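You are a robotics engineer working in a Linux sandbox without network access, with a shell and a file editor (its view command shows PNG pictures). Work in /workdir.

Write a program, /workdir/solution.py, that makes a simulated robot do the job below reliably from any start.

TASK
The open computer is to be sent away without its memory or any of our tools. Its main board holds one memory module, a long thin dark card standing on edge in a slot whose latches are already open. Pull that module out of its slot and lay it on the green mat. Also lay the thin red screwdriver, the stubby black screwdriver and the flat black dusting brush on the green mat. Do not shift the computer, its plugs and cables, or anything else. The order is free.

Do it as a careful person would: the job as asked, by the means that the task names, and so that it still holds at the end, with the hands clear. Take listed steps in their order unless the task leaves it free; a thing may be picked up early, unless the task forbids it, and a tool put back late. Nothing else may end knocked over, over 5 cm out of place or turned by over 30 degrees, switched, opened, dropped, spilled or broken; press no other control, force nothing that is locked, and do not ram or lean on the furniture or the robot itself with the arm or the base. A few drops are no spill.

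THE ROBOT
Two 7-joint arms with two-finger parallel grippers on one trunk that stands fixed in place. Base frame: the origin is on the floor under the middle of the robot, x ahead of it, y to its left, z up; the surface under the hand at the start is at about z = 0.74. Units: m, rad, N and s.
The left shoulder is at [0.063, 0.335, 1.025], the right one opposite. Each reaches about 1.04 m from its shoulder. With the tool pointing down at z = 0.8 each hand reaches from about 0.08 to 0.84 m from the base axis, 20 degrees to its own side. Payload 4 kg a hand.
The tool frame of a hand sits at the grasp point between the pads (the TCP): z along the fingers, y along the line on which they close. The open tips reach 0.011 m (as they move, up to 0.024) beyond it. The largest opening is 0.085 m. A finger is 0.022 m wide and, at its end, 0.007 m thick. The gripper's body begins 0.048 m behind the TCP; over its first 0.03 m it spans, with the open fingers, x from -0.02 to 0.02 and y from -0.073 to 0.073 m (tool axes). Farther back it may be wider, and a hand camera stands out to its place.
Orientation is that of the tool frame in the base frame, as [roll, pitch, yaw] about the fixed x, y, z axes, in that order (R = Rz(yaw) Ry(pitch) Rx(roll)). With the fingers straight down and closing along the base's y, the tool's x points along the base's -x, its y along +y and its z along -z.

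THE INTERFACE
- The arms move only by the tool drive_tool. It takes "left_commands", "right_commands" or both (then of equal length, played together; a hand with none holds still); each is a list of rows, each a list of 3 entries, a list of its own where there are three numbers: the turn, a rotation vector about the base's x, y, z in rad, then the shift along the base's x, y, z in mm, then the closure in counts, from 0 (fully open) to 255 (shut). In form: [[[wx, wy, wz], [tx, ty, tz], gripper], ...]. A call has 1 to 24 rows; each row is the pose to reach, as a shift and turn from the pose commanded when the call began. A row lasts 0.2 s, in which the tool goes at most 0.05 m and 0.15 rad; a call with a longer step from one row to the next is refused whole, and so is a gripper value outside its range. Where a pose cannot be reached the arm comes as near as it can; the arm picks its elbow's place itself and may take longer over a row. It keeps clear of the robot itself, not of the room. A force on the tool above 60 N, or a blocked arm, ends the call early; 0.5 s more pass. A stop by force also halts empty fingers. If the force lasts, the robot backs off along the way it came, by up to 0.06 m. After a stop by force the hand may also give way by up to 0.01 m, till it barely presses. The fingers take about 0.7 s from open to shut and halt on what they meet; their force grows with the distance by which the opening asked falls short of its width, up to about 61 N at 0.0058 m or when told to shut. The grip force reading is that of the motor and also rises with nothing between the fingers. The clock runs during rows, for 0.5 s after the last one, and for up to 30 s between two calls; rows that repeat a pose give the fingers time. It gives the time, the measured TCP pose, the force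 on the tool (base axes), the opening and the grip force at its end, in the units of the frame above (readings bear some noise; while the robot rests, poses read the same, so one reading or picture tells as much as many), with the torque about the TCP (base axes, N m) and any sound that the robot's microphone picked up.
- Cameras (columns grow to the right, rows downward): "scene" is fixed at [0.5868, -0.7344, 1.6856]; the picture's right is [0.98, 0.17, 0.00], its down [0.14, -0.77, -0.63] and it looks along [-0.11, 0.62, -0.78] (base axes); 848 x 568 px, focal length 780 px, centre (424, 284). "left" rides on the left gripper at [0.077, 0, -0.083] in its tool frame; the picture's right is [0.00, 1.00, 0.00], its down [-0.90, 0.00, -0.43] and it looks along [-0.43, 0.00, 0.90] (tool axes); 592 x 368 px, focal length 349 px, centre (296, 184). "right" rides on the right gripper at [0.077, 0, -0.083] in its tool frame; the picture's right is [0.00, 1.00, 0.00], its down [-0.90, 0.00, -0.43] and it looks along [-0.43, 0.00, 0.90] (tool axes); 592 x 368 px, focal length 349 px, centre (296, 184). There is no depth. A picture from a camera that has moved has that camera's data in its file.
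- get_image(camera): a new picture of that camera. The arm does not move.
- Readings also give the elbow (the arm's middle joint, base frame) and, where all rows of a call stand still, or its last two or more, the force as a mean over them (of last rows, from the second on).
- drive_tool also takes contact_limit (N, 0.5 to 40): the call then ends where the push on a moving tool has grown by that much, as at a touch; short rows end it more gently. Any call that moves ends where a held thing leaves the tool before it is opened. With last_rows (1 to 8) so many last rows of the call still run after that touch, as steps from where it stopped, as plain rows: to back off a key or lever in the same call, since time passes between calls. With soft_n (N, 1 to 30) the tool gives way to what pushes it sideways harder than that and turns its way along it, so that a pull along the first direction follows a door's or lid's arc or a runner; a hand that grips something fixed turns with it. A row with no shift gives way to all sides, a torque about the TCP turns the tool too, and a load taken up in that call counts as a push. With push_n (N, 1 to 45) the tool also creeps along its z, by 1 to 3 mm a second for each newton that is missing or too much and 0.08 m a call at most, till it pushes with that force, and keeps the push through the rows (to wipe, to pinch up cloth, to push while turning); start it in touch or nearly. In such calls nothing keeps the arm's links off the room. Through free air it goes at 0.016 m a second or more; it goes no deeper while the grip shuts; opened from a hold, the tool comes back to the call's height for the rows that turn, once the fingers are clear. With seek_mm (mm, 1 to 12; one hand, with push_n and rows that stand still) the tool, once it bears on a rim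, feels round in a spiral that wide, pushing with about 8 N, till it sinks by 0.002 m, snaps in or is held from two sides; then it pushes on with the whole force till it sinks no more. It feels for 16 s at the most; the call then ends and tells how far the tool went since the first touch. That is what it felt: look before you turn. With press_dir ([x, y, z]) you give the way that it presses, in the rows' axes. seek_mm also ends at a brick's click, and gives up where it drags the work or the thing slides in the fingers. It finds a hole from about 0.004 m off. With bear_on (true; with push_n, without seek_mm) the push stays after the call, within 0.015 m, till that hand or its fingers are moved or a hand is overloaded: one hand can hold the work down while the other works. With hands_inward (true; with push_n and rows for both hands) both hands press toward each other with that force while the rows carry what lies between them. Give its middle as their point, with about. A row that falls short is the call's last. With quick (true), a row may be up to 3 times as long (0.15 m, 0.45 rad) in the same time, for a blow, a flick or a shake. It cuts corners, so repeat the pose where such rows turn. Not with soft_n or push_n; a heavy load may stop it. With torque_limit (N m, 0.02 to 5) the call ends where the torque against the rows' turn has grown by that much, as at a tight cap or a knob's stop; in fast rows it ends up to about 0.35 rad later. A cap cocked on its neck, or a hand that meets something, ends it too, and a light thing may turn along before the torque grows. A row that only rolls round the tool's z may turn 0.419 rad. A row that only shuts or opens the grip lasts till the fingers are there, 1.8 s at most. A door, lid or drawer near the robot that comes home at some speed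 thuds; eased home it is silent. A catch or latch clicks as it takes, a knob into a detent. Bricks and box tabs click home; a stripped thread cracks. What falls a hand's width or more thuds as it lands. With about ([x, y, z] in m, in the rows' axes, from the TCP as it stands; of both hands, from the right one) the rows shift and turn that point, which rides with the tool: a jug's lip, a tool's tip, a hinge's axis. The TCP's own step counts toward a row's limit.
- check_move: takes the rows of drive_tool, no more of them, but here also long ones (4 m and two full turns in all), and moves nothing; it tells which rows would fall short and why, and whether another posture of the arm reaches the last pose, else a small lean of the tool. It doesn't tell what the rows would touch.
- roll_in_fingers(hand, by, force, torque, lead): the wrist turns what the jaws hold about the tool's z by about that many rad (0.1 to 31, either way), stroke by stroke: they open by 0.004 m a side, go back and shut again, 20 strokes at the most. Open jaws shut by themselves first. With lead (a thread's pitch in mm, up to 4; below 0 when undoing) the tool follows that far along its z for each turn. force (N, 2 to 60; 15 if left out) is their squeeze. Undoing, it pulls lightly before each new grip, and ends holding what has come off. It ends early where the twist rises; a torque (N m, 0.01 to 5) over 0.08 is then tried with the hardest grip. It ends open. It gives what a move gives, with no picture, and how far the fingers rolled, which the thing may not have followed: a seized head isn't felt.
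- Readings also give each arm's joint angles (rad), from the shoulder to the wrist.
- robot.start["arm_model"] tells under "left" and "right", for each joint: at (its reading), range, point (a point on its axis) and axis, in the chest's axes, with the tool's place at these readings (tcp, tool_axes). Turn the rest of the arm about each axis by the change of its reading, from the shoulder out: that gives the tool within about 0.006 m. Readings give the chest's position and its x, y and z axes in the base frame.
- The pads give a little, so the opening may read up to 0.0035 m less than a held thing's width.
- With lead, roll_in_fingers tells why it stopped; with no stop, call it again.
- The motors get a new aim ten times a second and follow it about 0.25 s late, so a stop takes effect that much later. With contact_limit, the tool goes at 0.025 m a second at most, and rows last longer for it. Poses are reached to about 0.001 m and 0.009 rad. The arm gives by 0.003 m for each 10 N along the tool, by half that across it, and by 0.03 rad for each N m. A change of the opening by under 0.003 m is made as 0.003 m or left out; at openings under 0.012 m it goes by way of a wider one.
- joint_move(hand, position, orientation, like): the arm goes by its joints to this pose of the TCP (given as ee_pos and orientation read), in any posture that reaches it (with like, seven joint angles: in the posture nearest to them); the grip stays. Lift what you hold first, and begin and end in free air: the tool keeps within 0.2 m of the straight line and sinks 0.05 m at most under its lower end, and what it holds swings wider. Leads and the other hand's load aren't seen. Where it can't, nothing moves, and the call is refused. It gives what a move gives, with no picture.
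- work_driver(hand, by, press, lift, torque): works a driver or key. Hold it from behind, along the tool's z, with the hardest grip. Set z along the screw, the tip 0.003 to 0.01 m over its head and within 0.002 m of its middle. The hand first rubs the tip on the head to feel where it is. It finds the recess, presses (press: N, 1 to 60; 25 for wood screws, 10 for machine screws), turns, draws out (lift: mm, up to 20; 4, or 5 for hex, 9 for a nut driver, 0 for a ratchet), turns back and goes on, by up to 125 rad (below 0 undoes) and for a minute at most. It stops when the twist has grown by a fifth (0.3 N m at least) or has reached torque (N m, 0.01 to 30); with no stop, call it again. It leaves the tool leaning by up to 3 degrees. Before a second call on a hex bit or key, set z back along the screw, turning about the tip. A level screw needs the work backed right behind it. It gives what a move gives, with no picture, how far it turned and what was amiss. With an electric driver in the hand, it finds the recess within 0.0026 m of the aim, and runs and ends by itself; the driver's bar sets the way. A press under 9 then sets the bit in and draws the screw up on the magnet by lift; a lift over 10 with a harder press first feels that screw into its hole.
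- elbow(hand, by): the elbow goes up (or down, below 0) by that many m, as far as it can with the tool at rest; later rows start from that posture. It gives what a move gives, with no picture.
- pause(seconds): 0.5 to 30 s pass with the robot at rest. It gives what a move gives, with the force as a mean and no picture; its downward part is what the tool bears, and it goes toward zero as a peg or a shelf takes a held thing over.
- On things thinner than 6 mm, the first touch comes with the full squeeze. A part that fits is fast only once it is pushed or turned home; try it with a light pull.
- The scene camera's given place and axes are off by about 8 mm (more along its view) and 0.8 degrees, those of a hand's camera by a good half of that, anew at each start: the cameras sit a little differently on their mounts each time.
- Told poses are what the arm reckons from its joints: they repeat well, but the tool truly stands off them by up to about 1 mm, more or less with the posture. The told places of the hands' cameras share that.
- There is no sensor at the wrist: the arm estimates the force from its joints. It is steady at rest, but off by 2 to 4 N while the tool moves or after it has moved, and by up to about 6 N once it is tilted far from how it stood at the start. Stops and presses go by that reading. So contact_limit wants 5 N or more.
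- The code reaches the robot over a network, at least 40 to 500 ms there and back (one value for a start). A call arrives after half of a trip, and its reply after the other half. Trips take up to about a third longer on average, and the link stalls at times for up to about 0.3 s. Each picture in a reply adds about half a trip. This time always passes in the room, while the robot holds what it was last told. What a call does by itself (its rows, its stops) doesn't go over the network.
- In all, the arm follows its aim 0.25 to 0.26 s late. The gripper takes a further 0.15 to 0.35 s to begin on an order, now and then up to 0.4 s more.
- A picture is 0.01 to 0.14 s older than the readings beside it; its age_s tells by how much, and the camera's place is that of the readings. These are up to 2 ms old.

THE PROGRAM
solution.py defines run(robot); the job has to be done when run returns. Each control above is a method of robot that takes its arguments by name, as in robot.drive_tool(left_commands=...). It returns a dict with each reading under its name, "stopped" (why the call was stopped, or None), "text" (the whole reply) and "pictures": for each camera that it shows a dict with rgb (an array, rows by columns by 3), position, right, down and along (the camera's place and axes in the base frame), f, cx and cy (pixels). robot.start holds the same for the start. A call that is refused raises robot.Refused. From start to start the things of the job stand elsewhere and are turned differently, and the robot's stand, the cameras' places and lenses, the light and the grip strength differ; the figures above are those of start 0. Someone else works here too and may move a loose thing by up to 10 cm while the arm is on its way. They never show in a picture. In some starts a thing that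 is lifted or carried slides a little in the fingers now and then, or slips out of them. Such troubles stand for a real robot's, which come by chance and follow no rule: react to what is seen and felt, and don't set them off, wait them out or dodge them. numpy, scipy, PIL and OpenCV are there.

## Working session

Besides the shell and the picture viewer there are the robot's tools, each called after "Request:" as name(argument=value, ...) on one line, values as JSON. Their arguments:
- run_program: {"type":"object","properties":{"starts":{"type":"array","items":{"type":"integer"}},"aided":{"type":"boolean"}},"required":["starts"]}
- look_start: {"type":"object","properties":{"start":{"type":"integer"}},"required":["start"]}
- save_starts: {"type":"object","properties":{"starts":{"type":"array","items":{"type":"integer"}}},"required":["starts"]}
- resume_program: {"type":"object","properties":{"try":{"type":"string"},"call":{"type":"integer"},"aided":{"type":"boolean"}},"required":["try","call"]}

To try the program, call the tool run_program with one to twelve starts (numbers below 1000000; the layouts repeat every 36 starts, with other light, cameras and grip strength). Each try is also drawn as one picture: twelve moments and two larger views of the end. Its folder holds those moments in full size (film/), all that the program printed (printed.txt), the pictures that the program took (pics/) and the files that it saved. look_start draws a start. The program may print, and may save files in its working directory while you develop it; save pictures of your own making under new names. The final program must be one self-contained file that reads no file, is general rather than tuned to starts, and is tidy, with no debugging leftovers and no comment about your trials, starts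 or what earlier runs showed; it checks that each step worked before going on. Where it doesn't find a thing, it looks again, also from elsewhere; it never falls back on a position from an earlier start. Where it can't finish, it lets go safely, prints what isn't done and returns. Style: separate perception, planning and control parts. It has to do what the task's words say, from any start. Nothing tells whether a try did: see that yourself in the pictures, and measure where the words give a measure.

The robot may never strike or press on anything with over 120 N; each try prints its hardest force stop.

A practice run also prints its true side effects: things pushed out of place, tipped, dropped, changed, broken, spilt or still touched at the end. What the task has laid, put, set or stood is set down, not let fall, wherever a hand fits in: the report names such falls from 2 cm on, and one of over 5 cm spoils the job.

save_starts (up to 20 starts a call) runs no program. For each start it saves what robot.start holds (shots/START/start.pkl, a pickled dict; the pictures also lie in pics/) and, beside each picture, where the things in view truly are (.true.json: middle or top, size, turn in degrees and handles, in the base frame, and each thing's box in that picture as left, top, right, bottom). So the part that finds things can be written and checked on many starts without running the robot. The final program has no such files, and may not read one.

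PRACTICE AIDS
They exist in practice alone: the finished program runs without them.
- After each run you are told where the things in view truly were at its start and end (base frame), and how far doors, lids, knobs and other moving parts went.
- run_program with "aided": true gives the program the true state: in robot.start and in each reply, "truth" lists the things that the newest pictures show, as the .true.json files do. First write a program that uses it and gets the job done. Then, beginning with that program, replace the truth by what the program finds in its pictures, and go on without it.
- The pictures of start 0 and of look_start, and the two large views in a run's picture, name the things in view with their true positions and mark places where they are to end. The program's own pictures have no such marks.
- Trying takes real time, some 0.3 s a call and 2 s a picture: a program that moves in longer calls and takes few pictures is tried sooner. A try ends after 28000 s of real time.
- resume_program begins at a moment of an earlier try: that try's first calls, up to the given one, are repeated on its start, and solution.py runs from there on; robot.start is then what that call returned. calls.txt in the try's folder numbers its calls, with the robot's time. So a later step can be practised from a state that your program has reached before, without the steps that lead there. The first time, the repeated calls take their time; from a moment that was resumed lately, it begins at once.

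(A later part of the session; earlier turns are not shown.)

Request:
run_program(starts=[151,157,158,159,160,161,162,163,180,181], aided=true)

```text
start 151: the program ran to its end; ended at 440 s after 193 calls; force stops 0; side effects: none; picture: runs/025_start151/film.png
truly, at the start (base frame, m): four gigabyte memory module middle [0.461, -0.214, 0.773], turned 0.0 degrees; green antistatic mat top [0.66, 0.22, 0.742], turned 0.0 degrees; small red screwdriver middle [0.395, -0.208, 0.807], turned 0.0 degrees; dusting brush middle [0.637, -0.153, 0.907], turned -116.0 degrees; stubby screwdriver middle [0.382, -0.086, 0.911], turned 39.0 degrees; yellow disk power wires middle [0.507, -0.308, 0.821]; data plug at the disk middle [0.521, -0.359, 0.826], turned -176.0 degrees; wrapped sata cable middle [0.504, -0.324, 0.816]; red disk power wires middle [0.51, -0.308, 0.816]; disk power plug middle [0.52, -0.358, 0.803], turned 179.0 degrees; red and black power wires middle [0.495, -0.226, 0.803]; red and black power wires middle [0.495, -0.22, 0.804]; orange power wires middle [0.495, -0.229, 0.801]; red power wires middle [0.494, -0.213, 0.806]; orange and blue power wires middle [0.495, -0.222, 0.802]; grey and black power wires middle [0.494, -0.206, 0.807]
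truly, at the end (base frame, m): four gigabyte memory module middle [0.695, 0.193, 0.744], turned 103.0 degrees; green antistatic mat top [0.66, 0.22, 0.742], turned 0.0 degrees; small red screwdriver middle [0.681, 0.311, 0.747], turned 75.0 degrees; dusting brush middle [0.665, 0.141, 0.746], turned 180.0 degrees; stubby screwdriver middle [0.59, 0.278, 0.758], turned 106.0 degrees; wrist strap clip middle [0.282, -0.335, 0.86], turned -179.0 degrees; coiled wrist strap cord middle [0.334, -0.431, 0.756]; buckle and stud of the wrist strap middle [0.428, -0.446, 0.751], turned 0.0 degrees; antistatic wrist band middle [0.465, -0.446, 0.751], its own corners [[0.435, -0.449, 0.741], [0.435, -0.443, 0.741], [0.435, -0.443, 0.761], [0.435, -0.449, 0.761]], 20% lying open; wrapped sata cable middle [0.504, -0.324, 0.816]; yellow disk power wires middle [0.507, -0.308, 0.821]; red disk power wires middle [0.51, -0.308, 0.816]; lower rear twist pin of the cooler middle [0.358, -0.262, 0.785], turned to 0.0 degrees (shut 0.0, open 90.0)
truly, parts that move: lower rear twist pin of the cooler turns from 0 (shut) to 90 (open) degrees: 0 at the start, 0 to 0 on the way, 0 at the end; monitor power button slides from 0 (shut) to 2 (open) mm: -0 at the start, -0 to -0 on the way, -0 at the end; computer power button slides from 0 (shut) to 2 (open) mm: -0 at the start, -0 to -0 on the way, -0 at the end; power supply fan turns from 0 (shut) to 360 (open) degrees: -0 at the start, -0 to -0 on the way, 0 at the end; cooler fan turns from 0 (shut) to 360 (open) degrees: -0 at the start, -1.7 to -0 on the way, -1.7 at the end; lower front twist pin of the cooler turns from 0 (shut) to 90 (open) degrees: 0 at the start, 0 to 0 on the way, 0 at the end; catch of the main power plug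 turns from 0 (shut) to 16 (open) degrees: -0 at the start, -0 to -0 on the way, -0 at the end; upper rear twist pin of the cooler turns from 0 (shut) to 90 (open) degrees: 0 at the start, 0 to 0 on the way, 0 at the end
The dusting brush lies on the mat.
The stubby black screwdriver lies on the mat.
The thin red screwdriver lies on the mat.
The memory module lies on the mat.

start 157: the program ran to its end; ended at 537 s after 201 calls; force stops 0; side effects: none; picture: runs/025_start157/film.png
truly, at the start (base frame, m): four gigabyte memory module middle [0.511, -0.264, 0.773], turned 0.0 degrees; green antistatic mat top [0.71, 0.17, 0.742], turned 0.0 degrees; small red screwdriver middle [0.445, -0.258, 0.807], turned 0.0 degrees; dusting brush middle [0.68, -0.307, 0.907], turned 71.0 degrees; stubby screwdriver middle [0.411, -0.148, 0.911], turned -10.0 degrees; wrist strap clip middle [0.332, -0.385, 0.86], turned -180.0 degrees; yellow disk power wires middle [0.557, -0.358, 0.821]; wrapped sata cable middle [0.554, -0.374, 0.816]; red disk power wires middle [0.56, -0.358, 0.816]; data plug at the disk middle [0.571, -0.409, 0.826], turned -176.0 degrees; cooler fan middle [0.445, -0.275, 0.794], turned to -0.0 degrees (shut 0.0, open 360.0); lower rear twist pin of the cooler middle [0.408, -0.312, 0.785], turned to 0.0 degrees (shut 0.0, open 90.0); lower front twist pin of the cooler middle [0.482, -0.312, 0.785], turned to 0.0 degrees (shut 0.0, open 90.0); power supply fan middle [0.425, -0.152, 0.822], turned to 0.0 degrees (shut 0.0, open 360.0); fan lead middle [0.486, -0.258, 0.793]; red and black power wires middle [0.545, -0.276, 0.803]
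truly, at the end (base frame, m): four gigabyte memory module middle [0.815, 0.212, 0.744], turned -156.0 degrees; green antistatic mat top [0.71, 0.17, 0.742], turned 0.0 degrees; small red screwdriver middle [0.669, 0.168, 0.747], turned 60.0 degrees; dusting brush middle [0.713, 0.093, 0.746], turned -180.0 degrees; stubby screwdriver middle [0.676, 0.25, 0.758], turned 31.0 degrees; wrist strap clip middle [0.332, -0.385, 0.86], turned -179.0 degrees; coiled wrist strap cord middle [0.384, -0.481, 0.756]; buckle and stud of the wrist strap middle [0.478, -0.496, 0.751], turned 0.0 degrees; data plug at the disk middle [0.571, -0.409, 0.826], turned -176.0 degrees; old coin cell middle [0.45, -0.386, 0.759], turned 0.0 degrees; wrapped sata cable middle [0.554, -0.374, 0.816]; lower rear twist pin of the cooler middle [0.408, -0.312, 0.785], turned to 0.0 degrees (shut 0.0, open 90.0); yellow disk power wires middle [0.557, -0.358, 0.821]; red disk power wires middle [0.56, -0.358, 0.816]; lower front twist pin of the cooler middle [0.482, -0.312, 0.785], turned to 0.0 degrees (shut 0.0, open 90.0); cooler fan middle [0.445, -0.275, 0.794], turned to 0.1 degrees (shut 0.0, open 360.0)
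truly, parts that move: cooler fan turns from 0 (shut) to 360 (open) degrees: -0 at the start, -0 to 0.1 on the way, 0.1 at the end; lower rear twist pin of the cooler turns from 0 (shut) to 90 (open) degrees: 0 at the start, 0 to 0 on the way, 0 at the end; lower front twist pin of the cooler turns from 0 (shut) to 90 (open) degrees: 0 at the start, 0 to 0 on the way, 0 at the end; power supply fan turns from 0 (shut) to 360 (open) degrees: 0 at the start, 0 to 0 on the way, 0 at the end; power supply rocker switch turns from -11 (shut) to 11 (open) degrees: -11 at the start, -11 to -11 on the way, -11 at the end; upper rear twist pin of the cooler turns from 0 (shut) to 90 (open) degrees: 0 at the start, 0 to 0 on the way, 0 at the end; computer power button slides from 0 (shut) to 2 (open) mm: -0 at the start, -0 to -0 on the way, -0 at the end; upper latch of the outer memory slot turns from 0 (shut) to 28 (open) degrees: 28 at the start, 28 to 28 on the way, 28 at the end
The dusting brush lies on the mat.
The stubby black screwdriver lies on the mat.
The thin red screwdriver lies on the mat.
The memory module lies on the mat.

start 158: the program ran to its end; ended at 439 s after 193 calls; force stops 0; side effects: none; picture: runs/025_start158/film.png
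truly, at the start (base frame, m): four gigabyte memory module middle [0.461, -0.164, 0.773], turned 0.0 degrees; green antistatic mat top [0.66, 0.27, 0.742], turned 0.0 degrees; small red screwdriver middle [0.395, -0.158, 0.807], turned 0.0 degrees; dusting brush middle [0.629, -0.151, 0.907], turned -116.0 degrees; stubby screwdriver middle [0.346, -0.023, 0.911], turned 134.0 degrees; wrist strap clip middle [0.282, -0.285, 0.86], turned -180.0 degrees; power supply fan middle [0.375, -0.052, 0.822], turned to -0.0 degrees (shut 0.0, open 360.0); power supply rocker switch middle [0.297, -0.024, 0.806], turned to -11.0 degrees (shut -11.0, open 11.0); cooler fan middle [0.395, -0.175, 0.794], turned to -0.0 degrees (shut 0.0, open 360.0); upper rear twist pin of the cooler middle [0.358, -0.138, 0.785], turned to 0.0 degrees (shut 0.0, open 90.0); eight gigabyte memory module middle [0.55, 0.15, 0.744], turned 2.0 degrees; lower rear twist pin of the cooler middle [0.358, -0.212, 0.785], turned to 0.0 degrees (shut 0.0, open 90.0); fan lead middle [0.436, -0.158, 0.793]; yellow and orange power wires middle [0.495, -0.142, 0.81]; yellow and red power wires middle [0.494, -0.149, 0.808]; yellow and black power wires middle [0.495, -0.145, 0.808]
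truly, at the end (base frame, m): four gigabyte memory module middle [0.711, 0.189, 0.744], turned 165.0 degrees; green antistatic mat top [0.66, 0.27, 0.742], turned 0.0 degrees; small red screwdriver middle [0.76, 0.33, 0.747], turned 0.0 degrees; dusting brush middle [0.621, 0.281, 0.746], turned -105.0 degrees; stubby screwdriver middle [0.688, 0.33, 0.758], turned -120.0 degrees; wrist strap clip middle [0.282, -0.285, 0.86], turned -179.0 degrees; coiled wrist strap cord middle [0.334, -0.381, 0.756]; buckle and stud of the wrist strap middle [0.428, -0.396, 0.751], turned 0.0 degrees; antistatic wrist band middle [0.465, -0.396, 0.751], its own corners [[0.435, -0.399, 0.741], [0.435, -0.393, 0.741], [0.435, -0.393, 0.761], [0.435, -0.399, 0.761]], 20% lying open; wrapped sata cable middle [0.504, -0.274, 0.816]
truly, parts that move: power supply fan turns from 0 (shut) to 360 (open) degrees: -0 at the start, -0 to -0 on the way, 0 at the end; power supply rocker switch turns from -11 (shut) to 11 (open) degrees: -11 at the start, -11 to -11 on the way, -11 at the end; cooler fan turns from 0 (shut) to 360 (open) degrees: -0 at the start, -0 to 7.5 on the way, 6.9 at the end; upper rear twist pin of the cooler turns from 0 (shut) to 90 (open) degrees: 0 at the start, 0 to 0 on the way, 0 at the end; lower rear twist pin of the cooler turns from 0 (shut) to 90 (open) degrees: 0 at the start, 0 to 0 on the way, 0 at the end; monitor power button slides from 0 (shut) to 2 (open) mm: -0 at the start, -0 to -0 on the way, -0 at the end; upper latch of the inner memory slot turns from 0 (shut) to 28 (open) degrees: 28 at the start, 28 to 28 on the way, 28 at the end; upper latch of the outer memory slot turns from 0 (shut) to 28 (open) degrees: 28 at the start, 28 to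 28 on the way, 28 at the end
The dusting brush lies on the mat.
The stubby black screwdriver lies on the mat.
The thin red screwdriver lies on the mat.
The memory module lies on the mat.

start 159: the program ran to its end; ended at 606 s after 242 calls; force stops 0; side effects: none; picture: runs/025_start159/film.png
truly, at the start (base frame, m): four gigabyte memory module middle [0.461, -0.264, 0.773], turned 0.0 degrees; green antistatic mat top [0.66, 0.17, 0.742], turned 0.0 degrees; small red screwdriver middle [0.395, -0.258, 0.807], turned 0.0 degrees; dusting brush middle [0.642, -0.298, 0.907], turned -77.0 degrees; stubby screwdriver middle [0.38, -0.12, 0.911], turned 0.0 degrees; wrist strap clip middle [0.282, -0.385, 0.86], turned -180.0 degrees; cooler fan middle [0.395, -0.275, 0.794], turned to -0.0 degrees (shut 0.0, open 360.0); lower rear twist pin of the cooler middle [0.358, -0.312, 0.785], turned to 0.0 degrees (shut 0.0, open 90.0); power supply fan middle [0.375, -0.152, 0.822], turned to 0.0 degrees (shut 0.0, open 360.0); yellow disk power wires middle [0.507, -0.358, 0.821]; upper rear twist pin of the cooler middle [0.358, -0.238, 0.785], turned to 0.0 degrees (shut 0.0, open 90.0); fan lead middle [0.436, -0.258, 0.793]; wrapped sata cable middle [0.504, -0.374, 0.816]; lower front twist pin of the cooler middle [0.432, -0.312, 0.785], turned to 0.0 degrees (shut 0.0, open 90.0); red disk power wires middle [0.51, -0.358, 0.816]; power supply rocker switch middle [0.297, -0.124, 0.806], turned to -11.0 degrees (shut -11.0, open 11.0)
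truly, at the end (base frame, m): four gigabyte memory module middle [0.706, 0.177, 0.744], turned 172.0 degrees; green antistatic mat top [0.66, 0.17, 0.742], turned 0.0 degrees; small red screwdriver middle [0.584, 0.235, 0.747], turned 0.0 degrees; dusting brush middle [0.662, 0.091, 0.746], turned 180.0 degrees; stubby screwdriver middle [0.707, 0.249, 0.758], turned 31.0 degrees; wrist strap clip middle [0.282, -0.385, 0.86], turned -180.0 degrees; coiled wrist strap cord middle [0.334, -0.481, 0.756]; buckle and stud of the wrist strap middle [0.428, -0.496, 0.751], turned 0.0 degrees; wrapped sata cable middle [0.504, -0.374, 0.816]; yellow disk power wires middle [0.507, -0.358, 0.821]; antistatic wrist band middle [0.465, -0.496, 0.751], its own corners [[0.435, -0.499, 0.741], [0.435, -0.493, 0.741], [0.435, -0.493, 0.761], [0.435, -0.499, 0.761]], 20% lying open; red disk power wires middle [0.51, -0.358, 0.816]; lower rear twist pin of the cooler middle [0.358, -0.312, 0.785], turned to 0.0 degrees (shut 0.0, open 90.0); lower front twist pin of the cooler middle [0.432, -0.312, 0.785], turned to 0.0 degrees (shut 0.0, open 90.0); lower latch of the inner memory slot middle [0.451, -0.341, 0.768], turned to 28.0 degrees (shut 0.0, open 28.0); lower latch of the outer memory slot middle [0.461, -0.341, 0.768], turned to 28.0 degrees (shut 0.0, open 28.0)
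truly, parts that move: cooler fan turns from 0 (shut) to 360 (open) degrees: -0 at the start, -0 to 0.8 on the way, 0.8 at the end; lower rear twist pin of the cooler turns from 0 (shut) to 90 (open) degrees: 0 at the start, 0 to 0 on the way, 0 at the end; power supply fan turns from 0 (shut) to 360 (open) degrees: 0 at the start, 0 to 0 on the way, 0 at the end; upper rear twist pin of the cooler turns from 0 (shut) to 90 (open) degrees: 0 at the start, 0 to 0 on the way, 0 at the end; lower front twist pin of the cooler turns from 0 (shut) to 90 (open) degrees: 0 at the start, 0 to 0 on the way, 0 at the end; power supply rocker switch turns from -11 (shut) to 11 (open) degrees: -11 at the start, -11 to -11 on the way, -11 at the end; monitor power button slides from 0 (shut) to 2 (open) mm: -0 at the start, -0 to -0 on the way, -0 at the end; upper front twist pin of the cooler turns from 0 (shut) to 90 (open) degrees: -0 at the start, -0 to -0 on the way, -0 at the end
stubby black screwdriver: it has slipped out of the fingers
stubby black screwdriver: it has slipped out of the fingers
The dusting brush lies on the mat.
The stubby black screwdriver lies on the mat.
The thin red screwdriver lies on the mat.
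The memory module lies on the mat.

start 160: the program ran to its end; ended at 522 s after 233 calls; force stops 0; side effects: none; picture: runs/025_start160/film.png
truly, at the start (base frame, m): four gigabyte memory module middle [0.461, -0.214, 0.773], turned 0.0 degrees; green antistatic mat top [0.66, 0.22, 0.742], turned 0.0 degrees; small red screwdriver middle [0.395, -0.208, 0.807], turned 0.0 degrees; dusting brush middle [0.611, -0.172, 0.907], turned 98.0 degrees; stubby screwdriver middle [0.402, -0.077, 0.911], turned 158.0 degrees; power supply fan middle [0.375, -0.102, 0.822], turned to -0.0 degrees (shut 0.0, open 360.0); eight gigabyte memory module middle [0.55, 0.1, 0.744], turned 2.0 degrees; power supply rocker switch middle [0.297, -0.074, 0.806], turned to -11.0 degrees (shut -11.0, open 11.0); wrist strap clip middle [0.282, -0.335, 0.86], turned -180.0 degrees; new coin cell middle [0.6, 0.035, 0.744], turned 0.0 degrees; processor power lead middle [0.406, -0.137, 0.784]; upper latch of the inner memory slot middle [0.451, -0.136, 0.768], turned to 28.0 degrees (shut 0.0, open 28.0); upper latch of the outer memory slot middle [0.461, -0.136, 0.768], turned to 28.0 degrees (shut 0.0, open 28.0); thumbscrew middle [0.645, 0.035, 0.751], turned 0.0 degrees; yellow and orange power wires middle [0.495, -0.192, 0.81]; yellow and black power wires middle [0.495, -0.195, 0.808]
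truly, at the end (base frame, m): four gigabyte memory module middle [0.76, 0.197, 0.744], turned -33.0 degrees; green antistatic mat top [0.66, 0.22, 0.742], turned 0.0 degrees; small red screwdriver middle [0.683, 0.316, 0.747], turned 75.0 degrees; dusting brush middle [0.649, 0.14, 0.746], turned -180.0 degrees; stubby screwdriver middle [0.601, 0.228, 0.758], turned 89.0 degrees; wrist strap clip middle [0.282, -0.335, 0.86], turned -179.0 degrees; coiled wrist strap cord middle [0.334, -0.431, 0.756]; buckle and stud of the wrist strap middle [0.428, -0.446, 0.751], turned 0.0 degrees; antistatic wrist band middle [0.465, -0.446, 0.751], its own corners [[0.435, -0.449, 0.741], [0.435, -0.443, 0.741], [0.435, -0.443, 0.761], [0.435, -0.449, 0.761]], 20% lying open; wrapped sata cable middle [0.504, -0.324, 0.816]; yellow disk power wires middle [0.507, -0.308, 0.821]; old coin cell middle [0.4, -0.336, 0.759], turned 0.0 degrees; red disk power wires middle [0.51, -0.308, 0.816]; lower rear twist pin of the cooler middle [0.358, -0.262, 0.785], turned to 0.0 degrees (shut 0.0, open 90.0)
truly, parts that move: power supply fan turns from 0 (shut) to 360 (open) degrees: -0 at the start, -0 to -0 on the way, -0 at the end; power supply rocker switch turns from -11 (shut) to 11 (open) degrees: -11 at the start, -11 to -11 on the way, -11 at the end; upper latch of the inner memory slot turns from 0 (shut) to 28 (open) degrees: 28 at the start, 28 to 28 on the way, 28 at the end; upper latch of the outer memory slot turns from 0 (shut) to 28 (open) degrees: 28 at the start, 28 to 28 on the way, 28 at the end; cooler fan turns from 0 (shut) to 360 (open) degrees: -0 at the start, -0 to 0.3 on the way, 0.3 at the end; upper rear twist pin of the cooler turns from 0 (shut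) to 90 (open) degrees: 0 at the start, 0 to 0 on the way, 0 at the end; lower rear twist pin of the cooler turns from 0 (shut) to 90 (open) degrees: 0 at the start, 0 to 0 on the way, 0 at the end; monitor power button slides from 0 (shut) to 2 (open) mm: -0 at the start, -0 to -0 on the way, -0 at the end
stubby black screwdriver: it is no longer seen where it was
The dusting brush lies on the mat.
The stubby black screwdriver lies on the mat.
The thin red screwdriver lies on the mat.
The memory module lies on the mat.

start 161: the program ran to its end; ended at 511 s after 225 calls; force stops 0; side effects: none; picture: runs/025_start161/film.png
truly, at the start (base frame, m): four gigabyte memory module middle [0.411, -0.263, 0.773], turned 0.0 degrees; green antistatic mat top [0.61, 0.17, 0.742], turned 0.0 degrees; small red screwdriver middle [0.345, -0.257, 0.807], turned 0.0 degrees; dusting brush middle [0.595, -0.156, 0.908], turned -78.0 degrees; stubby screwdriver middle [0.336, -0.119, 0.911], turned 134.0 degrees; data plug at the disk middle [0.471, -0.409, 0.826], turned -176.0 degrees; yellow disk power wires middle [0.457, -0.358, 0.821]; wrapped sata cable middle [0.454, -0.374, 0.816]; red disk power wires middle [0.46, -0.358, 0.816]; disk power plug middle [0.47, -0.408, 0.803], turned 179.0 degrees; fitted hard disk middle [0.55, -0.399, 0.818], turned 179.0 degrees; red and black power wires middle [0.445, -0.276, 0.803]; orange power wires middle [0.445, -0.279, 0.801]; red and black power wires middle [0.445, -0.27, 0.804]; orange and blue power wires middle [0.445, -0.272, 0.802]; red power wires middle [0.444, -0.263, 0.806]
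truly, at the end (base frame, m): four gigabyte memory module middle [0.591, 0.183, 0.744], turned 33.0 degrees; green antistatic mat top [0.61, 0.17, 0.742], turned 0.0 degrees; small red screwdriver middle [0.59, 0.255, 0.747], turned 60.0 degrees; dusting brush middle [0.609, 0.1, 0.746], turned 180.0 degrees; stubby screwdriver middle [0.68, 0.252, 0.758], turned 149.0 degrees; wrist strap clip middle [0.232, -0.385, 0.86], turned -179.0 degrees; wrapped sata cable middle [0.454, -0.374, 0.816]; coiled wrist strap cord middle [0.284, -0.481, 0.756]; yellow disk power wires middle [0.457, -0.358, 0.821]; buckle and stud of the wrist strap middle [0.378, -0.496, 0.751], turned 0.0 degrees; red disk power wires middle [0.46, -0.358, 0.816]; antistatic wrist band middle [0.415, -0.496, 0.751], its own corners [[0.385, -0.499, 0.741], [0.385, -0.493, 0.741], [0.385, -0.493, 0.761], [0.385, -0.499, 0.761]], 20% lying open; old coin cell middle [0.35, -0.386, 0.759], turned 0.0 degrees; fitted hard disk middle [0.55, -0.399, 0.818], turned 179.0 degrees; lower rear twist pin of the cooler middle [0.308, -0.312, 0.785], turned to 0.0 degrees (shut 0.0, open 90.0); lower front twist pin of the cooler middle [0.382, -0.312, 0.785], turned to 0.0 degrees (shut 0.0, open 90.0)
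truly, parts that move: lower rear twist pin of the cooler turns from 0 (shut) to 90 (open) degrees: 0 at the start, 0 to 0 on the way, 0 at the end; monitor power button slides from 0 (shut) to 2 (open) mm: -0 at the start, -0 to -0 on the way, -0 at the end; power supply fan turns from 0 (shut) to 360 (open) degrees: -0 at the start, -0 to -0 on the way, 0 at the end; cooler fan turns from 0 (shut) to 360 (open) degrees: -0 at the start, -0.9 to 9.2 on the way, 9.2 at the end; computer power button slides from 0 (shut) to 2 (open) mm: -0 at the start, -0 to -0 on the way, -0 at the end; upper latch of the outer memory slot turns from 0 (shut) to 28 (open) degrees: 28 at the start, 28 to 28 on the way, 28 at the end; upper latch of the inner memory slot turns from 0 (shut) to 28 (open) degrees: 28 at the start, 28 to 28 on the way, 28 at the end; upper front twist pin of the cooler turns from 0 (shut) to 90 (open) degrees: -0 at the start, -0 to -0 on the way, -0 at the end
dusting brush: it is no longer seen where it was
The dusting brush lies on the mat.
The stubby black screwdriver lies on the mat.
The thin red screwdriver lies on the mat.
The memory module lies on the mat.

start 162: the program ran to its end; ended at 550 s after 216 calls; force stops 0; side effects: none; picture: runs/025_start162/film.png
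truly, at the start (base frame, m): four gigabyte memory module middle [0.461, -0.214, 0.773], turned 0.0 degrees; green antistatic mat top [0.66, 0.22, 0.742], turned 0.0 degrees; small red screwdriver middle [0.395, -0.208, 0.807], turned 0.0 degrees; dusting brush middle [0.631, -0.115, 0.907], turned -111.0 degrees; stubby screwdriver middle [0.357, -0.075, 0.911], turned -138.0 degrees; wrist strap clip middle [0.282, -0.335, 0.86], turned -180.0 degrees; cooler fan middle [0.395, -0.225, 0.794], turned to -0.0 degrees (shut 0.0, open 360.0); yellow disk power wires middle [0.507, -0.308, 0.821]; red disk power wires middle [0.51, -0.308, 0.816]; wrapped sata cable middle [0.504, -0.324, 0.816]; fan lead middle [0.436, -0.208, 0.793]; lower rear twist pin of the cooler middle [0.358, -0.262, 0.785], turned to 0.0 degrees (shut 0.0, open 90.0); yellow and red power wires middle [0.494, -0.199, 0.808]; grey and black power wires middle [0.494, -0.206, 0.807]; yellow and orange power wires middle [0.495, -0.192, 0.81]; red power wires middle [0.494, -0.213, 0.806]
truly, at the end (base frame, m): four gigabyte memory module middle [0.669, 0.202, 0.744], turned 113.0 degrees; green antistatic mat top [0.66, 0.22, 0.742], turned 0.0 degrees; small red screwdriver middle [0.746, 0.283, 0.747], turned 15.0 degrees; dusting brush middle [0.663, 0.148, 0.746], turned -180.0 degrees; stubby screwdriver middle [0.591, 0.276, 0.758], turned -107.0 degrees; wrist strap clip middle [0.282, -0.335, 0.86], turned -179.0 degrees; coiled wrist strap cord middle [0.334, -0.431, 0.756]; buckle and stud of the wrist strap middle [0.428, -0.446, 0.751], turned 0.0 degrees; antistatic wrist band middle [0.465, -0.446, 0.751], its own corners [[0.435, -0.449, 0.741], [0.435, -0.443, 0.741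], [0.435, -0.443, 0.761], [0.435, -0.449, 0.761]], 20% lying open; wrapped sata cable middle [0.504, -0.324, 0.816]; yellow disk power wires middle [0.507, -0.308, 0.821]; red disk power wires middle [0.51, -0.308, 0.816]; lower rear twist pin of the cooler middle [0.358, -0.262, 0.785], turned to 0.0 degrees (shut 0.0, open 90.0)
truly, parts that move: cooler fan turns from 0 (shut) to 360 (open) degrees: -0 at the start, -0 to 2.7 on the way, 2.7 at the end; lower rear twist pin of the cooler turns from 0 (shut) to 90 (open) degrees: 0 at the start, 0 to 0 on the way, 0 at the end; monitor power button slides from 0 (shut) to 2 (open) mm: -0 at the start, -0 to -0 on the way, -0 at the end; computer power button slides from 0 (shut) to 2 (open) mm: -0 at the start, -0 to -0 on the way, -0 at the end; power supply fan turns from 0 (shut) to 360 (open) degrees: -0 at the start, -0 to -0 on the way, 0 at the end; power supply rocker switch turns from -11 (shut) to 11 (open) degrees: -11 at the start, -11 to -11 on the way, -11 at the end; lower front twist pin of the cooler turns from 0 (shut) to 90 (open) degrees: 0 at the start, 0 to 0 on the way, 0 at the end; upper rear twist pin of the cooler turns from 0 (shut) to 90 (open) degrees: 0 at the start, 0 to 0 on the way, 0 at the end
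dusting brush: the hand met something on its way down
The dusting brush lies on the mat.
The stubby black screwdriver lies on the mat.
The thin red screwdriver lies on the mat.
The memory module lies on the mat.

start 163: the program ran to its end; ended at 500 s after 190 calls; force stops 0; side effects: none; picture: runs/025_start163/film.png
truly, at the start (base frame, m): four gigabyte memory module middle [0.461, -0.213, 0.773], turned 0.0 degrees; green antistatic mat top [0.66, 0.22, 0.742], turned 0.0 degrees; small red screwdriver middle [0.395, -0.208, 0.807], turned 0.0 degrees; dusting brush middle [0.636, -0.228, 0.909], turned -57.0 degrees; stubby screwdriver middle [0.403, -0.101, 0.911], turned 6.0 degrees; eight gigabyte memory module middle [0.55, 0.1, 0.744], turned 2.0 degrees; wrist strap clip middle [0.282, -0.335, 0.86], turned -180.0 degrees; new coin cell middle [0.6, 0.035, 0.744], turned 0.0 degrees; power supply fan middle [0.375, -0.102, 0.822], turned to -0.0 degrees (shut 0.0, open 360.0); thumbscrew middle [0.645, 0.035, 0.751], turned 0.0 degrees; thumbscrew middle [0.675, 0.035, 0.751], turned 0.0 degrees; paste spreader middle [0.681, 0.095, 0.744], turned 10.0 degrees; yellow and orange power wires middle [0.495, -0.192, 0.81]; yellow and black power wires middle [0.495, -0.195, 0.808]; yellow and red power wires middle [0.494, -0.199, 0.808]; upper latch of the outer memory slot middle [0.461, -0.136, 0.768], turned to 28.0 degrees (shut 0.0, open 28.0)
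truly, at the end (base frame, m): four gigabyte memory module middle [0.719, 0.262, 0.744], turned -171.0 degrees; green antistatic mat top [0.66, 0.22, 0.742], turned 0.0 degrees; small red screwdriver middle [0.76, 0.283, 0.747], turned 0.0 degrees; dusting brush middle [0.67, 0.145, 0.746], turned 0.0 degrees; stubby screwdriver middle [0.628, 0.311, 0.758], turned 18.0 degrees; wrist strap clip middle [0.282, -0.335, 0.86], turned -179.0 degrees; coiled wrist strap cord middle [0.334, -0.431, 0.756]; buckle and stud of the wrist strap middle [0.428, -0.446, 0.751], turned 0.0 degrees; antistatic wrist band middle [0.465, -0.446, 0.751], its own corners [[0.435, -0.449, 0.741], [0.435, -0.443, 0.741], [0.435, -0.443, 0.761], [0.435, -0.449, 0.761]], 20% lying open; wrapped sata cable middle [0.504, -0.324, 0.816]; yellow disk power wires middle [0.507, -0.308, 0.821]; red disk power wires middle [0.51, -0.308, 0.816]; lower rear twist pin of the cooler middle [0.358, -0.262, 0.785], turned to 0.0 degrees (shut 0.0, open 90.0)
truly, parts that move: power supply fan turns from 0 (shut) to 360 (open) degrees: -0 at the start, -0 to -0 on the way, -0 at the end; upper latch of the outer memory slot turns from 0 (shut) to 28 (open) degrees: 28 at the start, 28 to 28 on the way, 28 at the end; cooler fan turns from 0 (shut) to 360 (open) degrees: -0 at the start, -0.3 to -0 on the way, -0.3 at the end; lower rear twist pin of the cooler turns from 0 (shut) to 90 (open) degrees: 0 at the start, 0 to 0 on the way, 0 at the end; monitor power button slides from 0 (shut) to 2 (open) mm: -0 at the start, -0 to -0 on the way, -0 at the end; power supply rocker switch turns from -11 (shut) to 11 (open) degrees: -11 at the start, -11 to -11 on the way, -11 at the end; lower front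 twist pin of the cooler turns from 0 (shut) to 90 (open) degrees: 0 at the start, 0 to 0 on the way, 0 at the end; upper rear twist pin of the cooler turns from 0 (shut) to 90 (open) degrees: 0 at the start, 0 to 0 on the way, 0 at the end
The dusting brush lies on the mat.
The stubby black screwdriver lies on the mat.
The thin red screwdriver lies on the mat.
The memory module lies on the mat.

start 180: the program ran to its end; ended at 513 s after 200 calls; force stops 0; side effects: none; picture: runs/025_start180/film.png
truly, at the start (base frame, m): four gigabyte memory module middle [0.511, -0.264, 0.773], turned 0.0 degrees; green antistatic mat top [0.71, 0.17, 0.742], turned 0.0 degrees; small red screwdriver middle [0.445, -0.258, 0.807], turned 0.0 degrees; dusting brush middle [0.686, -0.318, 0.909], turned 68.0 degrees; stubby screwdriver middle [0.385, -0.129, 0.911], turned -105.0 degrees; wrist strap clip middle [0.332, -0.385, 0.86], turned -180.0 degrees; power supply fan middle [0.425, -0.152, 0.822], turned to -0.0 degrees (shut 0.0, open 360.0); eight gigabyte memory module middle [0.6, 0.05, 0.744], turned 2.0 degrees; new coin cell middle [0.65, -0.015, 0.744], turned 0.0 degrees; thumbscrew middle [0.695, -0.015, 0.751], turned 0.0 degrees; power supply rocker switch middle [0.347, -0.124, 0.806], turned to -11.0 degrees (shut -11.0, open 11.0); lower rear twist pin of the cooler middle [0.408, -0.312, 0.785], turned to 0.0 degrees (shut 0.0, open 90.0); cooler fan middle [0.445, -0.275, 0.794], turned to -0.0 degrees (shut 0.0, open 360.0); processor power lead middle [0.456, -0.187, 0.784]; upper latch of the outer memory slot middle [0.511, -0.186, 0.768], turned to 28.0 degrees (shut 0.0, open 28.0); yellow and orange power wires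 middle [0.545, -0.242, 0.81]
truly, at the end (base frame, m): four gigabyte memory module middle [0.743, 0.21, 0.744], turned -119.0 degrees; green antistatic mat top [0.71, 0.17, 0.742], turned 0.0 degrees; small red screwdriver middle [0.738, 0.262, 0.747], turned 75.0 degrees; dusting brush middle [0.713, 0.1, 0.746], turned -180.0 degrees; stubby screwdriver middle [0.636, 0.226, 0.758], turned -107.0 degrees; wrist strap clip middle [0.332, -0.385, 0.86], turned -179.0 degrees; coiled wrist strap cord middle [0.384, -0.481, 0.756]; buckle and stud of the wrist strap middle [0.478, -0.496, 0.751], turned 0.0 degrees; old coin cell middle [0.45, -0.386, 0.759], turned 0.0 degrees; wrapped sata cable middle [0.554, -0.374, 0.816]; lower rear twist pin of the cooler middle [0.408, -0.312, 0.785], turned to 0.0 degrees (shut 0.0, open 90.0); yellow disk power wires middle [0.557, -0.358, 0.821]; red disk power wires middle [0.56, -0.358, 0.816]; lower front twist pin of the cooler middle [0.482, -0.312, 0.785], turned to 0.0 degrees (shut 0.0, open 90.0); cooler fan middle [0.445, -0.275, 0.794], turned to -0.0 degrees (shut 0.0, open 360.0); lower latch of the inner memory slot middle [0.501, -0.341, 0.768], turned to 28.0 degrees (shut 0.0, open 28.0)
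truly, parts that move: power supply fan turns from 0 (shut) to 360 (open) degrees: -0 at the start, -0 to -0 on the way, 0 at the end; power supply rocker switch turns from -11 (shut) to 11 (open) degrees: -11 at the start, -11 to -11 on the way, -11 at the end; lower rear twist pin of the cooler turns from 0 (shut) to 90 (open) degrees: 0 at the start, 0 to 0 on the way, 0 at the end; cooler fan turns from 0 (shut) to 360 (open) degrees: -0 at the start, -0 to -0 on the way, -0 at the end; upper latch of the outer memory slot turns from 0 (shut) to 28 (open) degrees: 28 at the start, 28 to 28 on the way, 28 at the end; upper rear twist pin of the cooler turns from 0 (shut) to 90 (open) degrees: 0 at the start, 0 to 0 on the way, 0 at the end; lower front twist pin of the cooler turns from 0 (shut) to 90 (open) degrees: 0 at the start, 0 to 0 on the way, 0 at the end; upper front twist pin of the cooler turns from 0 (shut) to 90 (open) degrees: -0 at the start, -0 to -0 on the way, -0 at the end
The dusting brush lies on the mat.
The stubby black screwdriver lies on the mat.
The thin red screwdriver lies on the mat.
The memory module lies on the mat.

start 181: the program ran to its end; ended at 497 s after 212 calls; force stops 0; side effects: none; picture: runs/025_start181/film.png
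truly, at the start (base frame, m): four gigabyte memory module middle [0.461, -0.214, 0.773], turned 0.0 degrees; green antistatic mat top [0.66, 0.22, 0.742], turned 0.0 degrees; small red screwdriver middle [0.395, -0.208, 0.807], turned 0.0 degrees; dusting brush middle [0.617, -0.149, 0.907], turned 95.0 degrees; stubby screwdriver middle [0.37, -0.057, 0.911], turned 21.0 degrees; wrist strap clip middle [0.282, -0.335, 0.86], turned -180.0 degrees; yellow disk power wires middle [0.507, -0.308, 0.821]; power supply fan middle [0.375, -0.102, 0.822], turned to 0.0 degrees (shut 0.0, open 360.0); cooler fan middle [0.395, -0.225, 0.794], turned to -0.0 degrees (shut 0.0, open 360.0); wrapped sata cable middle [0.504, -0.324, 0.816]; red disk power wires middle [0.51, -0.308, 0.816]; lower rear twist pin of the cooler middle [0.358, -0.262, 0.785], turned to 0.0 degrees (shut 0.0, open 90.0); data plug at the disk middle [0.521, -0.359, 0.826], turned -176.0 degrees; fan lead middle [0.436, -0.208, 0.793]; grey and black power wires middle [0.494, -0.206, 0.807]; yellow and red power wires middle [0.494, -0.199, 0.808]
truly, at the end (base frame, m): four gigabyte memory module middle [0.76, 0.262, 0.744], turned -73.0 degrees; green antistatic mat top [0.66, 0.22, 0.742], turned 0.0 degrees; small red screwdriver middle [0.688, 0.291, 0.747], turned -45.0 degrees; dusting brush middle [0.665, 0.149, 0.746], turned 180.0 degrees; stubby screwdriver middle [0.624, 0.294, 0.758], turned 48.0 degrees; wrist strap clip middle [0.282, -0.335, 0.86], turned -179.0 degrees; coiled wrist strap cord middle [0.334, -0.431, 0.756]; buckle and stud of the wrist strap middle [0.428, -0.446, 0.751], turned 0.0 degrees; antistatic wrist band middle [0.465, -0.446, 0.751], its own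 corners [[0.435, -0.449, 0.741], [0.435, -0.443, 0.741], [0.435, -0.443, 0.761], [0.435, -0.449, 0.761]], 20% lying open; wrapped sata cable middle [0.505, -0.325, 0.815]; old coin cell middle [0.4, -0.336, 0.759], turned 0.0 degrees; red disk power wires middle [0.511, -0.308, 0.815]; yellow disk power wires middle [0.51, -0.306, 0.814]; lower rear twist pin of the cooler middle [0.358, -0.262, 0.785], turned to 0.0 degrees (shut 0.0, open 90.0)
truly, parts that move: power supply fan turns from 0 (shut) to 360 (open) degrees: 0 at the start, 0 to 0 on the way, 0 at the end; cooler fan turns from 0 (shut) to 360 (open) degrees: -0 at the start, -0 to 2.1 on the way, 2.1 at the end; lower rear twist pin of the cooler turns from 0 (shut) to 90 (open) degrees: 0 at the start, 0 to 0 on the way, 0 at the end; monitor power button slides from 0 (shut) to 2 (open) mm: -0 at the start, -0 to -0 on the way, -0 at the end; computer power button slides from 0 (shut) to 2 (open) mm: -0 at the start, -0 to -0 on the way, -0 at the end; power supply rocker switch turns from -11 (shut) to 11 (open) degrees: -11 at the start, -11 to -11 on the way, -11 at the end; lower front twist pin of the cooler turns from 0 (shut) to 90 (open) degrees: 0 at the start, 0 to 0 on the way, 0 at the end; catch of the main power plug turns from 0 (shut) to 16 (open) degrees: -0 at the start, -0 to -0 on the way, -0 at the end
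memory module: stopped in row 4 (left hand): the held thing left the tool; the commanded pose is now the measured one
The dusting brush lies on the mat.
The stubby black screwdriver lies on the mat.
The thin red screwdriver lies on the mat.
The memory module lies on the mat.
```

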